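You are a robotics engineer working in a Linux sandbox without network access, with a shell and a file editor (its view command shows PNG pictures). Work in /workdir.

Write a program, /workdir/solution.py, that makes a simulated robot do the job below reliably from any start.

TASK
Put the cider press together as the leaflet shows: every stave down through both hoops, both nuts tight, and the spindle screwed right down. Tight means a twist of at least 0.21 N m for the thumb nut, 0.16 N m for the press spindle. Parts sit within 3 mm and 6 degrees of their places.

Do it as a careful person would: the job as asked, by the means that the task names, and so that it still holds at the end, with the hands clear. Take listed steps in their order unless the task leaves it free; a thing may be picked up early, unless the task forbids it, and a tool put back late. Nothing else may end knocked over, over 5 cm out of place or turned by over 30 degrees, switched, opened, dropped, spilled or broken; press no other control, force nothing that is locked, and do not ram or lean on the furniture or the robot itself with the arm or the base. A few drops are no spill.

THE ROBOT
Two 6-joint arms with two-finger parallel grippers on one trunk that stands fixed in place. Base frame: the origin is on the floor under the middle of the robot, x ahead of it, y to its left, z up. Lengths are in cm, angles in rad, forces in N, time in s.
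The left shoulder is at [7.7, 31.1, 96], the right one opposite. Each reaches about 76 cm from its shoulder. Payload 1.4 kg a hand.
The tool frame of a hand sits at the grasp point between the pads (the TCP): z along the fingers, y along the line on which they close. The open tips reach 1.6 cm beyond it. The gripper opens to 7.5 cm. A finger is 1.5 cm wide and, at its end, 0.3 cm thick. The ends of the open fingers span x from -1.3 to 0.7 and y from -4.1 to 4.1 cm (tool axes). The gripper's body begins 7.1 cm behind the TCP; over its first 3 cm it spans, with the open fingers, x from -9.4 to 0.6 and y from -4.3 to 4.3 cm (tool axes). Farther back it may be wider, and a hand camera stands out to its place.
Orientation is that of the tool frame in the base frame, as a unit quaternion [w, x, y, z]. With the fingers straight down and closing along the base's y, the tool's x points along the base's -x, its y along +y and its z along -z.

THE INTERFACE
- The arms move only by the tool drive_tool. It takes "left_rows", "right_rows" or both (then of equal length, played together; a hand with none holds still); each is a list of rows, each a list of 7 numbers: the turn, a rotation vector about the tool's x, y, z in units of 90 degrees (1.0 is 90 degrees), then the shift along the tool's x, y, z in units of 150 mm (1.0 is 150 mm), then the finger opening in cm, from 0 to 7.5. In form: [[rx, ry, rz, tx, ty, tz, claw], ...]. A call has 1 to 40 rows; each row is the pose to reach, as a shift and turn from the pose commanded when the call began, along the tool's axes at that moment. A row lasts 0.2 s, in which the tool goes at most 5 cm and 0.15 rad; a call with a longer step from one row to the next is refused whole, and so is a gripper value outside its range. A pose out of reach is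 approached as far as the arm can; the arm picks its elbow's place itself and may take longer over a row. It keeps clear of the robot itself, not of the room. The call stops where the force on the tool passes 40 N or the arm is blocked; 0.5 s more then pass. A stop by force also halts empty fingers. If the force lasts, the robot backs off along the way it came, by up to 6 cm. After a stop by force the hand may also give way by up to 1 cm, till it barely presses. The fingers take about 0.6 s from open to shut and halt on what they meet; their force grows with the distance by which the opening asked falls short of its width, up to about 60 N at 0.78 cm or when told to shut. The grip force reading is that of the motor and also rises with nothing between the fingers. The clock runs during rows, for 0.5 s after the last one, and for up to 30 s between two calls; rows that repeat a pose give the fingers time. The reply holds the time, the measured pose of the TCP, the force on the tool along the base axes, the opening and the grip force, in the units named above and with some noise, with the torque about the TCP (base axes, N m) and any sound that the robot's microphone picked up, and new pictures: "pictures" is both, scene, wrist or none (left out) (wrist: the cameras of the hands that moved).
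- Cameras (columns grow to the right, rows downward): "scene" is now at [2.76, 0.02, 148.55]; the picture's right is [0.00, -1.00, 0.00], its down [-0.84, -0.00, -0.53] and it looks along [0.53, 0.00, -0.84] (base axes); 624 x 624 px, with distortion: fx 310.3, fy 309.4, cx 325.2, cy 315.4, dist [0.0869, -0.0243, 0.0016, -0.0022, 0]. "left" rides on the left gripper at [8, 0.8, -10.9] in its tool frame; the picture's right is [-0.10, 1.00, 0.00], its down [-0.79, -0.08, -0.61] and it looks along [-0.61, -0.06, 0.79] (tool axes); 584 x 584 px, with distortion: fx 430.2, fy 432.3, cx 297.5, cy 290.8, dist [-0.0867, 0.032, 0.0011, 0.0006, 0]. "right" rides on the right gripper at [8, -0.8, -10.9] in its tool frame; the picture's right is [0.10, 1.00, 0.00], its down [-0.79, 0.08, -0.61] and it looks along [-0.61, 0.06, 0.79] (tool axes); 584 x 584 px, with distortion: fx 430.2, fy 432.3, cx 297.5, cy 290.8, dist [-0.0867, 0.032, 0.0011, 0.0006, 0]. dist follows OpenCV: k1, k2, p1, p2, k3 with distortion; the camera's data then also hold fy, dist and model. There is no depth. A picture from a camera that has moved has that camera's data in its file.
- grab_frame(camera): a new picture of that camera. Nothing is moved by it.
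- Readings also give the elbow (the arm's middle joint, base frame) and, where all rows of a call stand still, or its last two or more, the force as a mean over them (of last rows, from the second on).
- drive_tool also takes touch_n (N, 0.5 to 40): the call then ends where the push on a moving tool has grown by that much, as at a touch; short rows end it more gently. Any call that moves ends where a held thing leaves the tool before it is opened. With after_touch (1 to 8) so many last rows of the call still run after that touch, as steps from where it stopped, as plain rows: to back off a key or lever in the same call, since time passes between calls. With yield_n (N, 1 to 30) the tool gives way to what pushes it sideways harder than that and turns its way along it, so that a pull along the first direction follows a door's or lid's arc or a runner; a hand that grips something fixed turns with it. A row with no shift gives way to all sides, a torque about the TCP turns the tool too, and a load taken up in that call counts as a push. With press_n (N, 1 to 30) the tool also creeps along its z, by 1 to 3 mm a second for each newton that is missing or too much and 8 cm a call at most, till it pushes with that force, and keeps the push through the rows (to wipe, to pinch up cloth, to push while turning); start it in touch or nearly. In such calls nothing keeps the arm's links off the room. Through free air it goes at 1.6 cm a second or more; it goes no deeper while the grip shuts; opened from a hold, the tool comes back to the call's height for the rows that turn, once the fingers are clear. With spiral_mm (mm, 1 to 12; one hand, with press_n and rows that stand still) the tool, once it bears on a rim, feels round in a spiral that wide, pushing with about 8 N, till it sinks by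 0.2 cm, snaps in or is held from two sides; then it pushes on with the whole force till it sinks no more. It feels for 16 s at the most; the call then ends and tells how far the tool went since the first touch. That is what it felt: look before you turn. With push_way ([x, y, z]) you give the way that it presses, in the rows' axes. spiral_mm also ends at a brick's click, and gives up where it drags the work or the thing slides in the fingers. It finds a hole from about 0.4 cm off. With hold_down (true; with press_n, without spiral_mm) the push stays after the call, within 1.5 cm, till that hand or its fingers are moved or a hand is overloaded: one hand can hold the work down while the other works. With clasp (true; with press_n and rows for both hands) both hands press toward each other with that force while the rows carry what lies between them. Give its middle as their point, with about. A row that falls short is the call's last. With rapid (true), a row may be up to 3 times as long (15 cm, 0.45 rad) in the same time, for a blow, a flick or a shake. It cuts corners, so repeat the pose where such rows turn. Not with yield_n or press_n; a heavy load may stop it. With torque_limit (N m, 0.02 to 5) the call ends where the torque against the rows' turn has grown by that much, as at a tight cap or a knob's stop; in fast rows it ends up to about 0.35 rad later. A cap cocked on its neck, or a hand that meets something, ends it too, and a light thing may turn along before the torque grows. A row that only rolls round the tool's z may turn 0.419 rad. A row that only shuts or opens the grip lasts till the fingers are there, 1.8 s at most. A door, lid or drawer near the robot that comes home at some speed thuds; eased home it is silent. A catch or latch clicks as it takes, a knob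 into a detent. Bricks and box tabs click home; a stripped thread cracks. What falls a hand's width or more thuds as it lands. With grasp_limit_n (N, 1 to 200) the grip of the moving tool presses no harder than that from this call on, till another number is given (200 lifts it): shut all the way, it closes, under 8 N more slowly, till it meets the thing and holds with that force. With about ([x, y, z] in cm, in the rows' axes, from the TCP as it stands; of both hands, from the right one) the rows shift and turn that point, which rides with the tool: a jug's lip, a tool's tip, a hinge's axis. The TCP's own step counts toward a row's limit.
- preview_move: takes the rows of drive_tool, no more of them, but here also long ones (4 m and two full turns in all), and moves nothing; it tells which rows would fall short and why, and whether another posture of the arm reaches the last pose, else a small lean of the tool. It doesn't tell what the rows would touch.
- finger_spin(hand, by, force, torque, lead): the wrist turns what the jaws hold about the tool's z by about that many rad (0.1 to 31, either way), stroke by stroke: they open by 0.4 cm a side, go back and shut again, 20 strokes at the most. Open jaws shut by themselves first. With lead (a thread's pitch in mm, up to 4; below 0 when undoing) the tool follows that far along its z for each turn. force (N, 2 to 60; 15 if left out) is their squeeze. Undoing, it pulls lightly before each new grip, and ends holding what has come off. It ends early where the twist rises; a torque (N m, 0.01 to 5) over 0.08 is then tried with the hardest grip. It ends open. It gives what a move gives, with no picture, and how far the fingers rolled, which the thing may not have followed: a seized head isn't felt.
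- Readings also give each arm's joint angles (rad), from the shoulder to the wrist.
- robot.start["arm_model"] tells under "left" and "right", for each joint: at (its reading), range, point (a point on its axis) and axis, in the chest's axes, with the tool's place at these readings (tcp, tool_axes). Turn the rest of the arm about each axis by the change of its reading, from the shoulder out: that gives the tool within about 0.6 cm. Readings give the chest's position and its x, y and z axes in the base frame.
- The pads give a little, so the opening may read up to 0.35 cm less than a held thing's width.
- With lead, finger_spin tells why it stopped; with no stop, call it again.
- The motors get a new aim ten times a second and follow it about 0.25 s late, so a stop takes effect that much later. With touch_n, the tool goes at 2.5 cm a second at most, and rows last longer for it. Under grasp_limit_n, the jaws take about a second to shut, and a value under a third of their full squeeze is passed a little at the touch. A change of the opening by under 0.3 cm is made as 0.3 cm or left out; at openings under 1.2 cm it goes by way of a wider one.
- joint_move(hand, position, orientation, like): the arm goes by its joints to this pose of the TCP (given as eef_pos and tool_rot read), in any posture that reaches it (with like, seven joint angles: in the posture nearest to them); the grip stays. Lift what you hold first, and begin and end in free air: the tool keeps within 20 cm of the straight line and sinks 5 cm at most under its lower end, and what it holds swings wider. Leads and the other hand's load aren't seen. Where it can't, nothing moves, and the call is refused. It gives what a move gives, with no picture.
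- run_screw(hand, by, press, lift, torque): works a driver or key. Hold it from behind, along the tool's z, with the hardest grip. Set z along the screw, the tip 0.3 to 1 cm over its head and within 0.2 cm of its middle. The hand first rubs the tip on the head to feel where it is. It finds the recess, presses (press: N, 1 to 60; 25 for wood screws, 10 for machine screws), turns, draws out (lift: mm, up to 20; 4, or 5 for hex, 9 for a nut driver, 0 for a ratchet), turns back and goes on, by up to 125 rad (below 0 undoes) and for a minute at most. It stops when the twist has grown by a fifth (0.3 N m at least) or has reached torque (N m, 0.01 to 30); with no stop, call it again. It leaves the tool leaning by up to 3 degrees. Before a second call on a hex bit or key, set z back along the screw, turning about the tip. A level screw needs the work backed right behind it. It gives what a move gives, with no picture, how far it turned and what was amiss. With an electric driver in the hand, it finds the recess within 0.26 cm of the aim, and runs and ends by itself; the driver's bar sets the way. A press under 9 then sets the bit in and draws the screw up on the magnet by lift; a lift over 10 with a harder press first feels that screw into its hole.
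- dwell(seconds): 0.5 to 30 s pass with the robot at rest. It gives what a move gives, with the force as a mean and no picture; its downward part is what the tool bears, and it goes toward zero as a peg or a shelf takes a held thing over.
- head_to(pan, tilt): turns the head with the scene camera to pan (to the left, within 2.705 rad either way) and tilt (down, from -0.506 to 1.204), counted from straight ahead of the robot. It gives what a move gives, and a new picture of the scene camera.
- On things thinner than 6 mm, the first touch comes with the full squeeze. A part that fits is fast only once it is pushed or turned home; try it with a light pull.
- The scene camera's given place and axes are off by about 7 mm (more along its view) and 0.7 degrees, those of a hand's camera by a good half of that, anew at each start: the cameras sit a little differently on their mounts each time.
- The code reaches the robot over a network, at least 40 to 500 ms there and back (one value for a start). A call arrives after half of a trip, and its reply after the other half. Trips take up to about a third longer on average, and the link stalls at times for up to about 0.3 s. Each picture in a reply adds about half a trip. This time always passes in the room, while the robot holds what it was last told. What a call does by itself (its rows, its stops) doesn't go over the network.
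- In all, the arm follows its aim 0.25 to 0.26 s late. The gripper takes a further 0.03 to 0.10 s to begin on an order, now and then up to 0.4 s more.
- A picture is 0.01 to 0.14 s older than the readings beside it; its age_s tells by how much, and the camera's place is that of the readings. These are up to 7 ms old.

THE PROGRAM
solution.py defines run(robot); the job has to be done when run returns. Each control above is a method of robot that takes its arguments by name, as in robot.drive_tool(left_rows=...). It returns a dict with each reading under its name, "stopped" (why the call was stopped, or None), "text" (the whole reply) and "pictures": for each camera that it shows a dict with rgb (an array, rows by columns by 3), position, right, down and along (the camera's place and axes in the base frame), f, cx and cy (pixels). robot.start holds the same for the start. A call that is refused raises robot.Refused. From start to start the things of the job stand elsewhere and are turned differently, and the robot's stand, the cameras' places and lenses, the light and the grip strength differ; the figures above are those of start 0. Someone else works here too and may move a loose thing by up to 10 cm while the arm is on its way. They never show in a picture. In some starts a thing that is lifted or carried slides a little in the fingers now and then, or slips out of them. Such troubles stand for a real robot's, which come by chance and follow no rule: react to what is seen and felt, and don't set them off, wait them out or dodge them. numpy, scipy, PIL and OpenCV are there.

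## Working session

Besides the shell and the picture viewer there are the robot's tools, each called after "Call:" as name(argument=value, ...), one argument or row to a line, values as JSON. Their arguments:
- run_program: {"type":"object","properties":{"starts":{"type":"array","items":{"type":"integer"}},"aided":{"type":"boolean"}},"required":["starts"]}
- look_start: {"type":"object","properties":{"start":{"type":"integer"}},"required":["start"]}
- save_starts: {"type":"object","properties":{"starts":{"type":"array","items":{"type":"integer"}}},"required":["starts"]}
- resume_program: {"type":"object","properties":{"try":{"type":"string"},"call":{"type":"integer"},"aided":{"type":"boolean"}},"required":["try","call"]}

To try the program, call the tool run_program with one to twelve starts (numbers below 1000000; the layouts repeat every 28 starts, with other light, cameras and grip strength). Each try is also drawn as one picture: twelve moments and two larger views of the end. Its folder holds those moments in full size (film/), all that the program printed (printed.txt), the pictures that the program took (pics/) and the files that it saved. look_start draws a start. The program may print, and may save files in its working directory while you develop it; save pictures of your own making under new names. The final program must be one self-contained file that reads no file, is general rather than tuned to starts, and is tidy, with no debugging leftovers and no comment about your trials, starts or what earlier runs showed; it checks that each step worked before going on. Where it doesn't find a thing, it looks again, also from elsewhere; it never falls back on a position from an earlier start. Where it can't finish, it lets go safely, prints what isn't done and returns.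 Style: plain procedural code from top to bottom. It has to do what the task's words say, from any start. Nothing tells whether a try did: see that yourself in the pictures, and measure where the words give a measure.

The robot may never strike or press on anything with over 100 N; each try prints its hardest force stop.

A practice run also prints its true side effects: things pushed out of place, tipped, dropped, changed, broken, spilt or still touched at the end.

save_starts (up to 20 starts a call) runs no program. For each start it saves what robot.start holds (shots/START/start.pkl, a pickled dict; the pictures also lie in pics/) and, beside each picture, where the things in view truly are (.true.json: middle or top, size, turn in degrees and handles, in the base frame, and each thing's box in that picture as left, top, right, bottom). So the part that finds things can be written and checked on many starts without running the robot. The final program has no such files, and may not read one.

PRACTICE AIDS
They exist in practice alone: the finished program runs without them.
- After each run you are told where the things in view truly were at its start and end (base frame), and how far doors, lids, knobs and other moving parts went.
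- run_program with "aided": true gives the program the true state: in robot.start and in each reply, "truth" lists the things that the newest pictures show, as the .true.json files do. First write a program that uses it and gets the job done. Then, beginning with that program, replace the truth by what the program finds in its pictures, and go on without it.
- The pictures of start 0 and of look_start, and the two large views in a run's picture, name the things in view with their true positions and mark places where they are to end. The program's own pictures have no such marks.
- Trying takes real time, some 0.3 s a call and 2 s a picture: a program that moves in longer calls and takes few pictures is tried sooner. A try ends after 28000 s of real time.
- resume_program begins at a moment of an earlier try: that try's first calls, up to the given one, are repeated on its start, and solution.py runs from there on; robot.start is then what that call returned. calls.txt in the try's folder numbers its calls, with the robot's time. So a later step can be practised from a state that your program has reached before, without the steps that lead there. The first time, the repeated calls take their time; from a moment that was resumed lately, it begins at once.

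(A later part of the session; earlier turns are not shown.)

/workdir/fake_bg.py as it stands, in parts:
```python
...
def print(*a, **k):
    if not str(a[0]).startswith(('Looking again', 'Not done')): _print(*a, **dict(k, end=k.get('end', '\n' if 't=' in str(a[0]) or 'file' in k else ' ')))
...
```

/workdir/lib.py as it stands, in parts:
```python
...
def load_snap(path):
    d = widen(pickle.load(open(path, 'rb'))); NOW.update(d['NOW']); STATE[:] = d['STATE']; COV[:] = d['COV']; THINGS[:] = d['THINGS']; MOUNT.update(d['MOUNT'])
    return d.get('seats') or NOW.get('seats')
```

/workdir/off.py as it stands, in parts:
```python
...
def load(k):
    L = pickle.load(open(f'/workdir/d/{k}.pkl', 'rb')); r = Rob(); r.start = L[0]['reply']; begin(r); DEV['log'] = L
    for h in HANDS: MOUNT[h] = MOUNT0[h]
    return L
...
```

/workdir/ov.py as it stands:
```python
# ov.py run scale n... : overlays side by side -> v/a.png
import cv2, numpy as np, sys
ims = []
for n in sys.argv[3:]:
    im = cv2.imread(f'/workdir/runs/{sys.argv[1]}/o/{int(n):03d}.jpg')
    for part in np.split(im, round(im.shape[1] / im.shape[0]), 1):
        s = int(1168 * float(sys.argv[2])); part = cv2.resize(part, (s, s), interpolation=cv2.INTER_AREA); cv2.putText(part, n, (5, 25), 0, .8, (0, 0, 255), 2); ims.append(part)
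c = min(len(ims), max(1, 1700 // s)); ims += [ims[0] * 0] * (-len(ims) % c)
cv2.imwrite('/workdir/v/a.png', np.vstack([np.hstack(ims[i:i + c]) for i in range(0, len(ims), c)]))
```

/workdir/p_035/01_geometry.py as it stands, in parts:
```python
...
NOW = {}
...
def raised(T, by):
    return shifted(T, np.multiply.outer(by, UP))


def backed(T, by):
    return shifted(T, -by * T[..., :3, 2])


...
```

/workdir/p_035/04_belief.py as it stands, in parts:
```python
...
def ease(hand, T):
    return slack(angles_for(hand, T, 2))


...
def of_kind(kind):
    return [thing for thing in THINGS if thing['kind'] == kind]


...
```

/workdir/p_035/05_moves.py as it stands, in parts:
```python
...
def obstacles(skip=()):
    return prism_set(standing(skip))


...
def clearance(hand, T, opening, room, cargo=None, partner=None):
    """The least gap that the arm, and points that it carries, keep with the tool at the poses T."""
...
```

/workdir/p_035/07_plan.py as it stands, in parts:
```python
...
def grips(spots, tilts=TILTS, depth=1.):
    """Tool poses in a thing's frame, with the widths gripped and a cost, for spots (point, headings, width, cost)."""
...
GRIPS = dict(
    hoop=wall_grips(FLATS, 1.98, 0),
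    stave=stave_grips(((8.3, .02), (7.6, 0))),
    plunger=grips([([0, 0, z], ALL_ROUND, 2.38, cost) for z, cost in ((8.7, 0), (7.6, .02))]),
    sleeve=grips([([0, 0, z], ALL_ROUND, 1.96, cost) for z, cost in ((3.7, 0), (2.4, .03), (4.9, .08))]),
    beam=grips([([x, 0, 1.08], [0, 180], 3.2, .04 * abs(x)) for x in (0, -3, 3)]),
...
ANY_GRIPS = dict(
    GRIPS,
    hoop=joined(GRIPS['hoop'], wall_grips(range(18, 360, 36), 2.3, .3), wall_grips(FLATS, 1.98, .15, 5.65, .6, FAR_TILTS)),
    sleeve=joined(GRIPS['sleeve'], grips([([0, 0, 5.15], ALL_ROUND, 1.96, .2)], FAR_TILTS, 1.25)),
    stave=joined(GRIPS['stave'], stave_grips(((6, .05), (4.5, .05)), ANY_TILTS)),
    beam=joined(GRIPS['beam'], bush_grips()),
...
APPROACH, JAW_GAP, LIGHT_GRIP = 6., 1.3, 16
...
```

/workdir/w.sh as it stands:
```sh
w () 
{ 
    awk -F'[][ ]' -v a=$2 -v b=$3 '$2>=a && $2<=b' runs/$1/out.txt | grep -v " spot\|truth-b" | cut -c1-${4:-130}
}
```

View /workdir/v/a.png

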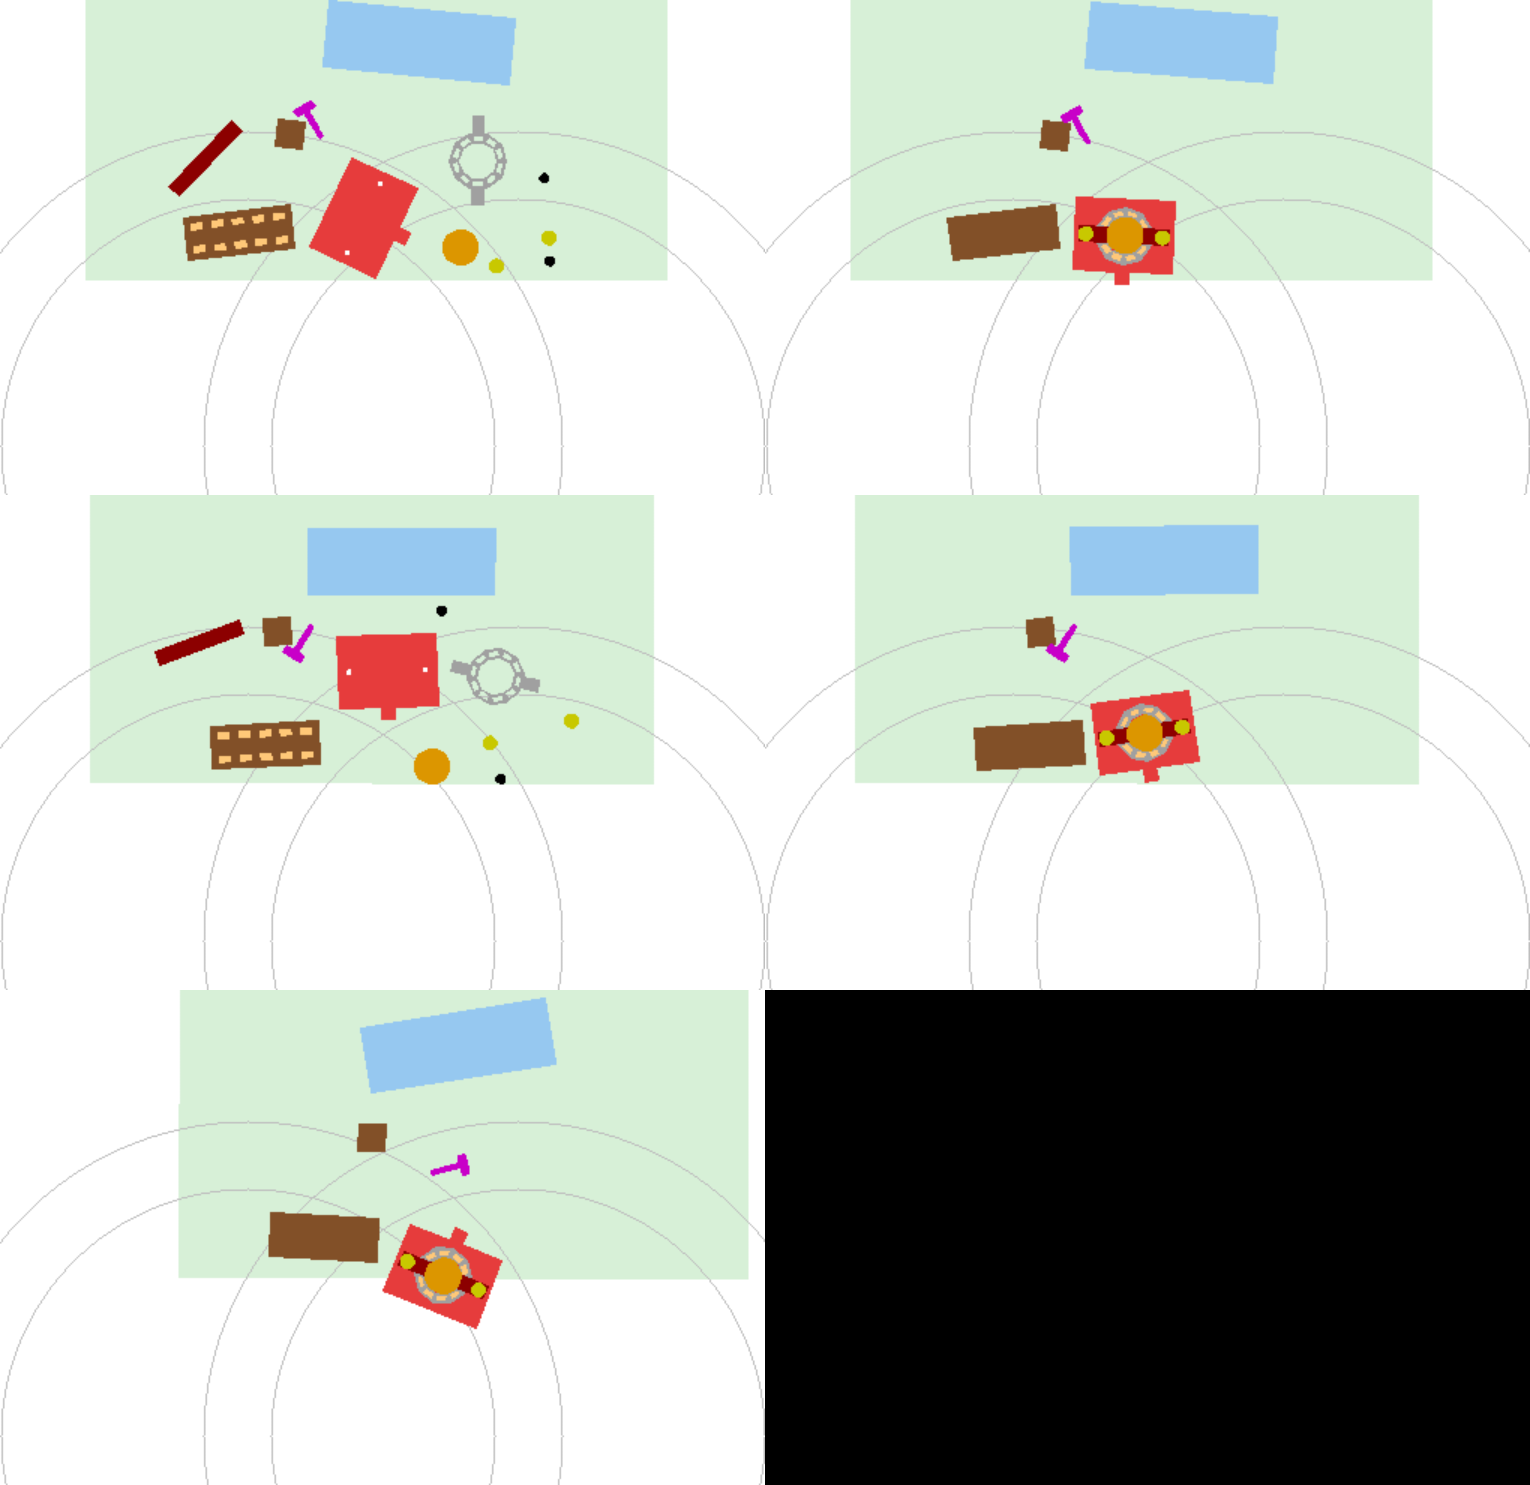

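```bash
cd /workdir; export OMP_NUM_THREADS=1; cat > t56.py <<'E'
exec(open('/workdir/lib.py').read())
for run,tag in (('035_start203','survey'),('035_start203','tight'),('035_start144','survey'),('035_start144','nut')):
    seats=load_snap(f'/workdir/runs/{run}/snap_{tag}.pkl')
    sp=of_kind('spindle')[0]; bl=of_kind('block')[0]; sp['tries']=0
    print(run,tag, 'ghosts', len(NOW['ghosts']))
    sets=dict(knob=GRIPS['spindle'], any=ANY_GRIPS['spindle'],
      fine=grips([([0,0,z],np.arange(0,360,5),1.1,0) for z in (.6,1.1,2,3,4,4.8)],np.arange(10,171,5),.8),
      fine12=grips([([0,0,z],np.arange(0,360,5),1.1,0) for z in (.6,1.1,2,3,4,4.8)],np.arange(10,171,5),1.2))
    for name,(grip,across,cost) in sets.items():
        hand='left'; tools=sp['T']@grip
        way=np.array([tools,backed(tools,2.),backed(tools,6.),raised(tools,2.)])
        e=ease(hand,way).min(0)-.04; good=np.flatnonzero(e>0)
        gb=clearance(hand,way[:3,good],across[good]+JAW_GAP,obstacles([sp])).min(0,initial=9)
        ga=clearance(hand,way[:3,good],across[good]+JAW_GAP,obstacles()).min(0,initial=9)
        gn=clearance(hand,way[:3,good],across[good]+JAW_GAP,obstacles([bl])).min(0,initial=9)
        ok=ga>.17
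        print('  ',name,len(grip),'reach',len(good),'free w/o block',(gn>.17).sum(),'free',ok.sum(),'best gap',ga.max(initial=-9))
        for i in np.argsort(-np.minimum(ga,.5)-np.minimum(e[good],.25))[:3]:
            T=tools[good[i]]; print('       ',grip[good[i]][:3,3],'z',T[:3,2],'y',T[:3,1],'x',T[:3,0],'ease %.2f gap %.2f (others %.2f, self %.2f)'%(e[good[i]],ga[i],gb[i],gn[i]))
E
python t56.py; grep -n "def ease" -A12 p/*.py; python - <<'E'
import json,glob
d=json.load(open(sorted(glob.glob('/workdir/shots/7/pics/*scene*.true.json'))[0]))
print([ (t['name'],t['centre']) for t in (d if isinstance(d,list) else d['things']) if 'stave' != t['name']])
E
```

```text
035_start203 survey ghosts 0
   knob 984 reach 0 free w/o block 0 free 0 best gap -9.0
   any 2832 reach 89 free w/o block 4 free 0 best gap -0.31402608814862665
        [0.49 0.49 0.70] z [0.74 -0.27 -0.61] y [-0.36 0.61 -0.71] x [-0.57 -0.74 -0.35] ease 0.23 gap -0.31 (others -0.31, self 0.53)
        [0.45 0.45 0.61] z [0.81 -0.17 -0.56] y [-0.36 0.61 -0.71] x [-0.46 -0.77 -0.43] ease 0.46 gap -0.36 (others -0.36, self -0.36)
        [0.28 0.49 0.53] z [0.79 0.05 -0.61] y [-0.44 0.75 -0.50] x [-0.43 -0.66 -0.61] ease 0.26 gap -0.37 (others -0.37, self -0.37)
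   fine 14256 reach 1109 free w/o block 38 free 5 best gap 0.6102518362465369
        [0.35 0.50 0.09] z [0.78 -0.05 -0.63] y [-0.42 0.71 -0.57] x [-0.47 -0.71 -0.53] ease 0.33 gap 0.50 (others 0.50, self 0.50)
        [0.31 0.53 0.09] z [0.75 -0.00 -0.66] y [-0.44 0.75 -0.50] x [-0.50 -0.67 -0.56] ease 0.13 gap 0.61 (others 0.72, self 0.61)
        [0.38 0.54 0.14] z [0.73 -0.11 -0.67] y [-0.42 0.71 -0.57] x [-0.54 -0.70 -0.47] ease 0.13 gap 0.45 (others 0.45, self 0.61)
   fine12 14256 reach 1148 free w/o block 50 free 9 best gap 0.6006517122899028
        [0.53 0.75 -0.17] z [0.78 -0.05 -0.63] y [-0.42 0.71 -0.57] x [-0.47 -0.71 -0.53] ease 0.38 gap 0.60 (others 0.65, self 0.60)
        [0.56 0.81 -0.09] z [0.73 -0.11 -0.67] y [-0.42 0.71 -0.57] x [-0.54 -0.70 -0.47] ease 0.20 gap 0.52 (others 0.52, self 0.60)
        [0.59 0.70 -0.17] z [0.80 -0.10 -0.59] y [-0.39 0.66 -0.64] x [-0.45 -0.74 -0.49] ease 0.50 gap 0.45 (others 0.45, self 0.45)
035_start203 tight ghosts 0
   knob 984 reach 0 free w/o block 0 free 0 best gap -9.0
   any 2832 reach 100 free w/o block 5 free 0 best gap -0.19267184336662774
        [0.52 0.52 0.79] z [0.66 -0.37 -0.65] y [-0.35 0.61 -0.71] x [-0.66 -0.70 -0.27] ease 0.03 gap -0.19 (others -0.19, self 0.04)
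        [0.45 0.45 2.51] z [0.81 -0.18 -0.56] y [-0.35 0.61 -0.71] x [-0.47 -0.77 -0.43] ease 0.40 gap -0.50 (others -0.50, self -0.50)
        [0.49 0.49 2.60] z [0.74 -0.28 -0.61] y [-0.35 0.61 -0.71] x [-0.57 -0.74 -0.35] ease 0.14 gap -0.54 (others -0.54, self 0.55)
   fine 14256 reach 1254 free w/o block 25 free 0 best gap 0.023025418008888465
        [0.45 0.53 0.70] z [0.71 -0.23 -0.66] y [-0.38 0.66 -0.64] x [-0.59 -0.71 -0.38] ease 0.25 gap -0.10 (others -0.10, self -0.10)
        [0.45 0.53 1.60] z [0.71 -0.23 -0.66] y [-0.38 0.66 -0.64] x [-0.59 -0.71 -0.38] ease 0.12 gap 0.02 (others 0.02, self 0.36)
        [0.45 0.53 0.20] z [0.71 -0.23 -0.66] y [-0.38 0.66 -0.64] x [-0.59 -0.71 -0.38] ease 0.31 gap -0.25 (others -0.25, self -0.25)
   fine12 14256 reach 1282 free w/o block 33 free 0 best gap 0.06051386318203145
        [0.67 0.80 1.40] z [0.71 -0.23 -0.66] y [-0.38 0.66 -0.64] x [-0.59 -0.71 -0.38] ease 0.18 gap 0.06 (others 0.06, self 0.06)
        [0.63 0.75 2.31] z [0.76 -0.17 -0.63] y [-0.38 0.66 -0.64] x [-0.52 -0.73 -0.44] ease 0.26 gap -0.23 (others -0.23, self -0.05)
        [0.80 0.80 0.19] z [0.63 -0.40 -0.66] y [-0.35 0.61 -0.71] x [-0.69 -0.68 -0.24] ease 0.01 gap -0.04 (others -0.04, self 0.11)
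035_start144 survey ghosts 0
   knob 984 reach 152 free w/o block 1 free 0 best gap -0.02382949522713007
        [0.40 0.69 7.66] z [0.73 0.02 -0.69] y [0.46 0.74 0.50] x [-0.51 0.68 -0.53] ease 0.31 gap -0.02 (others -0.02, self -0.02)
        [0.56 0.56 7.66] z [0.81 0.16 -0.56] y [0.37 0.60 0.71] x [-0.45 0.78 -0.43] ease 0.46 gap -0.51 (others -0.51, self -0.51)
        [0.21 0.77 7.66] z [0.63 -0.15 -0.77] y [0.51 0.82 0.26] x [-0.59 0.55 -0.59] ease 0.05 gap -0.38 (others -0.38, self 0.65)
   any 2832 reach 236 free w/o block 1 free 0 best gap -0.02382949522713007
        [0.40 0.69 7.66] z [0.73 0.02 -0.69] y [0.46 0.74 0.50] x [-0.51 0.68 -0.53] ease 0.31 gap -0.02 (others -0.02, self -0.02)
        [0.56 0.56 7.66] z [0.81 0.16 -0.56] y [0.37 0.60 0.71] x [-0.45 0.78 -0.43] ease 0.46 gap -0.51 (others -0.51, self -0.51)
        [0.21 0.77 7.66] z [0.63 -0.15 -0.77] y [0.51 0.82 0.26] x [-0.59 0.55 -0.59] ease 0.05 gap -0.38 (others -0.38, self 0.65)
   fine 14256 reach 1368 free w/o block 0 free 0 best gap -1.7669706237377176
        [0.70 0.19 3.34] z [0.82 0.52 -0.23] y [-0.14 -0.22 -0.97] x [0.56 -0.82 0.11] ease 0.09 gap -1.78 (others -1.78, self -1.78)
        [0.73 0.19 5.07] z [0.77 0.59 -0.24] y [-0.14 -0.22 -0.97] x [0.63 -0.78 0.09] ease 0.00 gap -1.77 (others -1.77, self -1.77)
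        [0.70 0.19 2.34] z [0.82 0.52 -0.23] y [-0.14 -0.22 -0.97] x [0.56 -0.82 0.11] ease 0.08 gap -2.16 (others -2.16, self -2.16)
   fine12 14256 reach 1351 free w/o block 0 free 0 best gap -1.8029709318366816
        [1.05 0.28 3.51] z [0.82 0.52 -0.23] y [-0.14 -0.22 -0.97] x [0.56 -0.82 0.11] ease 0.08 gap -1.80 (others -1.80, self -1.80)
        [1.11 0.20 5.21] z [0.78 0.61 -0.16] y [-0.09 -0.15 -0.98] x [0.62 -0.78 0.06] ease 0.13 gap -2.13 (others -2.13, self -2.13)
        [0.89 0.42 2.69] z [0.88 0.33 -0.35] y [-0.22 -0.36 -0.91] x [0.42 -0.87 0.24] ease 0.00 gap -2.16 (others -2.16, self -2.16)
035_start144 nut ghosts 0
   knob 984 reach 153 free w/o block 6 free 0 best gap -0.05197677577438266
        [0.40 0.69 7.66] z [0.72 0.02 -0.69] y [0.46 0.73 0.50] x [-0.52 0.68 -0.52] ease 0.34 gap -0.05 (others -0.05, self 0.03)
        [0.35 0.61 7.76] z [0.78 -0.07 -0.62] y [0.46 0.73 0.50] x [-0.42 0.68 -0.61] ease 0.58 gap -0.12 (others -0.12, self 0.02)
        [0.25 0.43 7.92] z [0.86 -0.24 -0.44] y [0.46 0.73 0.50] x [-0.20 0.64 -0.74] ease 0.84 gap -0.14 (others -0.14, self 0.02)
   any 2832 reach 245 free w/o block 6 free 0 best gap -0.05197677577438266
        [0.40 0.69 7.66] z [0.72 0.02 -0.69] y [0.46 0.73 0.50] x [-0.52 0.68 -0.52] ease 0.34 gap -0.05 (others -0.05, self 0.03)
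        [0.35 0.61 7.76] z [0.78 -0.07 -0.62] y [0.46 0.73 0.50] x [-0.42 0.68 -0.61] ease 0.58 gap -0.12 (others -0.12, self 0.02)
        [0.25 0.43 7.92] z [0.86 -0.24 -0.44] y [0.46 0.73 0.50] x [-0.20 0.64 -0.74] ease 0.84 gap -0.14 (others -0.14, self 0.02)
   fine 14256 reach 1418 free w/o block 0 free 0 best gap -1.6456665094587066
        [0.59 0.28 5.26] z [0.88 0.33 -0.35] y [-0.23 -0.35 -0.91] x [0.42 -0.88 0.23] ease 0.03 gap -1.65 (others -1.65, self -1.65)
        [0.59 0.28 4.46] z [0.88 0.33 -0.35] y [-0.23 -0.35 -0.91] x [0.42 -0.88 0.23] ease 0.02 gap -1.65 (others -1.65, self -1.65)
        [0.59 0.28 3.46] z [0.88 0.33 -0.35] y [-0.23 -0.35 -0.91] x [0.42 -0.88 0.23] ease 0.02 gap -1.66 (others -1.66, self -1.66)
   fine12 14256 reach 1406 free w/o block 0 free 0 best gap -1.5049819555932515
        [0.89 0.42 5.49] z [0.88 0.33 -0.35] y [-0.23 -0.35 -0.91] x [0.42 -0.88 0.23] ease 0.02 gap -1.50 (others -1.50, self -1.50)
        [0.89 0.42 4.69] z [0.88 0.33 -0.35] y [-0.23 -0.35 -0.91] x [0.42 -0.88 0.23] ease 0.02 gap -1.51 (others -1.51, self -1.51)
        [0.89 0.42 1.79] z [0.88 0.33 -0.35] y [-0.23 -0.35 -0.91] x [0.42 -0.88 0.23] ease 0.01 gap -1.54 (others -1.54, self -1.54)
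p/04_belief.py:92:def ease(hand, T):
p/04_belief.py-93-    return slack(angles_for(hand, T, 2))
p/04_belief.py-94-
p/04_belief.py-95-
p/04_belief.py-96-def tool_slopes(hand, point):
p/04_belief.py-97-    """How the twist, about point, of what rides on a tool depends on the state."""
p/04_belief.py-98-    x, H = STATE[AT[hand]], np.zeros((6, len(COV)))
p/04_belief.py-99-    T = tool(hand)
p/04_belief.py-100-    H[:, AT[hand]] = twist_at(T[:3, 3], point) @ np.transpose([twist_to(T, tool(hand, x + e)) for e in 1e-4 * np.eye(len(x))]) / 1e-4
p/04_belief.py-101-    return H
p/04_belief.py-102-
p/04_belief.py-103-
p/04_belief.py-104-def new_thing(kind, T=np.eye(4), on=None):
[('press pan', [54.5, 2.9, 83.0]), ('hoop frame', [67.9, -21.1, 77.1]), ('wooden plunger', [48.6, -17.3, 79.2]), ('crossbeam', [68.0, 39.3, 75.1]), ('spacer sleeve', [45.7, -37.1, 76.8]), ('spacer sleeve', [63.9, -35.7, 76.8])]
```

```bash
cd /workdir; source w.sh; w 035_start144 925 1010 150 | grep -v "^\[[0-9 ]*\]   see.*pan:" | head -90
```

```text
[926 1863] SNAPSHOT tight call 926 real 3208 cpu 297
[930 1871]   VIEWS 11 spindle (left left) ()
[930 1871] RELAY spindle left -0.12 [76.10 16.20 76.25] [53.87 55.91 76.29]
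[932 1880]   see276 l spi:100/0.41 blo:133/0.68 |u|=2.7
[932 1880] RELAY spindle left -0.32 [76.11 16.19 76.23] [58.16 42.73 76.29]
[934 1885]   see277 l spi:100/0.45 blo:131/0.65 |u|=1.2
[934 1885] PLAN spindle left -0.54 4.64 1.40 52.57
[936 1886]   see278 l spi:100/0.48 blo:131/0.66 |u|=0.8
[936 1886] PLAN spindle left -0.87 4.64 1.40 52.57
[938 1888]   see279 l spi:100/0.45 blo:131/0.66 |u|=0.6
[938 1888] PLAN spindle left -1.31 4.64 1.40 52.57
[940 1889]   see280 l spi:100/0.44 blo:131/0.66 |u|=0.4
[940 1889] PLAN spindle left -1.32 4.64 1.40 52.57
[942 1890]   see281 l spi:100/0.45 blo:131/0.67 |u|=0.3
[942 1890] PLAN spindle left -1.11 4.64 1.40 52.57
[944 1892]   see282 l spi:100/0.45 blo:131/0.67 |u|=0.7
[944 1892] PLAN spindle left -1.16 4.64 1.40 52.57
[946 1893]   see283 l spi:100/0.43 blo:131/0.68 |u|=0.5
[946 1893] PLAN spindle left -1.88 4.64 1.40 52.57
[948 1894]   see284 l spi:100/0.43 blo:131/0.68 |u|=0.3
[948 1894] PLAN spindle left -1.81 4.64 1.40 52.57
[950 1896]   see285 l spi:100/0.42 blo:132/0.67 |u|=0.4
[950 1896] PLAN spindle left -1.57 4.64 1.40 52.57
[952 1897]   see286 l spi:100/0.42 blo:132/0.68 |u|=0.3
[952 1897] PLAN spindle left -1.98 4.64 1.40 52.57
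[954 1898]   see287 l spi:100/0.42 blo:132/0.67 |u|=0.3
[954 1898] PLAN spindle left -2.06 4.64 1.40 52.57
[956 1899]   see288 l spi:100/0.42 blo:132/0.67 |u|=0.3
[956 1899] TROUBLE Traceback (most recent call last):
[958 1909] SNAPSHOT pan call 958 real 3270 cpu 312
[958 1909] SNAPSHOT hoop call 958 real 3270 cpu 312
[958 1909] slots (-9 -9 -9 -9 -9 -9 -9 -9 -9 -9)
[958 1909] SNAPSHOT stave call 958 real 3271 cpu 313
[958 1909] SNAPSHOT plunger call 958 real 3271 cpu 313
[958 1909] SNAPSHOT sleeve call 958 real 3271 cpu 313
[958 1909] SNAPSHOT beam call 958 real 3271 cpu 313
[958 1909] SNAPSHOT nut call 958 real 3271 cpu 313
[958 1909] SNAPSHOT tight call 958 real 3271 cpu 313
[962 1918]   see290 l lea:157/0.64 blo:107/0.51 |u|=5.0
[962 1918]   VIEWS 12 spindle (left left) ()
[962 1918]   see291 l spi:82/0.60 lea:157/0.65 blo:90/0.65 |u|=2.1
[962 1918] RELAY spindle left 0.15 [75.81 15.88 76.43] [63.94 41.96 76.29]
[964 1930]   see292 l spi:91/0.46 blo:161/0.64 |u|=2.9
[966 1932]   see293 l spi:94/0.47 blo:176/0.63 |u|=3.8
[967 1934] at grip spindle [0.05 -0.04 0.16 -0.00 -0.00 -0.00] (-4.20 0.50 3.50)
[968 1936] width 4.56 4.64 6.44 58.30
[971 1943]   see294 l spi:99/0.45 |u|=0.4
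[971 1943]   see295 l spi:96/0.43 |u|=0.6
[971 1943]   see296 l spi:91/0.51 |u|=0.7
[971 1943]   see297 l spi:100/0.45 |u|=0.2
[975 1949]   see298 l spi:91/0.29 rac:15/0.74 |u|=1.8
[975 1949]   see299 l spi:86/0.42 rac:15/0.71 |u|=1.7
[975 1949] PLAN spindle left 0.23 1.56 1.40 89.98
[977 1953]   see300 l spi:127/0.11 rac:92/0.66 blo:88/0.66 |u|=1.0
[977 1953]   see301 l spi:128/0.15 rac:92/0.65 blo:88/0.66 |u|=1.0
[977 1953]   see302 l spi:127/0.11 rac:92/0.66 blo:88/0.66 |u|=1.0
[981 1959]   see304 l lea:111/0.56 rac:15/0.56 blo:120/0.68 |u|=6.3
[981 1959]   VIEWS 13 spindle (left left) ()
[981 1959]   see305 l spi:92/0.58 lea:111/0.57 rac:15/0.57 blo:120/0.70 |u|=1.9
[981 1959] PLAN spindle left 0.24 4.64 1.40 37.49
[983 1968]   see306 l spi:118/0.47 rac:58/0.56 blo:56/0.68 |u|=3.6
[985 1970]   see307 l spi:139/0.40 rac:47/0.54 blo:38/0.01 |u|=2.3
[986 1972] at grip spindle [1.66 -0.41 1.59 -0.02 -0.10 0.00] (1.80 -1.70 8.70)
[987 1974] width 0.00 4.64 5.94 44.40
[992 1984]   see308 l lea:0/0.00 rac:63/0.22 blo:118/0.74 |u|=2.5
[992 1984]   see309 l rac:54/0.71 |u|=0.6
[992 1984] moved rack
[992 1984]   see310 l lea:0/0.00 rac:54/0.71 blo:118/0.75 |u|=0.7
[994 1989]   VIEWS 14 spindle (left left) ()
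[994 1989] PLAN spindle left -0.26 4.64 1.40 30.04
[996 1996]   see313 l spi:71/0.57 rac:110/0.75 |u|=1.0
[998 1998]   see314 l spi:85/0.50 |u|=1.8
[999 2000] at grip spindle [-0.14 0.01 -0.05 0.00 0.01 0.01] (-2.00 -0.90 0.20)
[1000 2002] width 4.56 4.64 7.19 57.10
[1009 2020] over spindle (0.24 3.96 0.02)
[1010 2022] near spindle (0.25 3.82 0.02)
```

```bash
cd /workdir; grep -c FETCH runs/03[345]_*/out.txt | grep -v ":0"; grep -c "RELAY spindle" runs/03[345]_*/out.txt | grep -v ":0"; python ov.py 035_start144 .45 287 293 297 299 301 305 306 307 314
```

```text
runs/035_start222/out.txt:1
runs/033_start151/out.txt:1
runs/033_start154/out.txt:1
runs/033_start171/out.txt:3
runs/033_start174/out.txt:1
runs/033_start176/out.txt:2
runs/033_start178/out.txt:1
runs/034_start186/out.txt:1
runs/035_start144/out.txt:3
runs/035_start196/out.txt:1
runs/035_start200/out.txt:1
runs/035_start203/out.txt:1
runs/035_start207/out.txt:1
runs/035_start208/out.txt:2
runs/035_start210/out.txt:1
```

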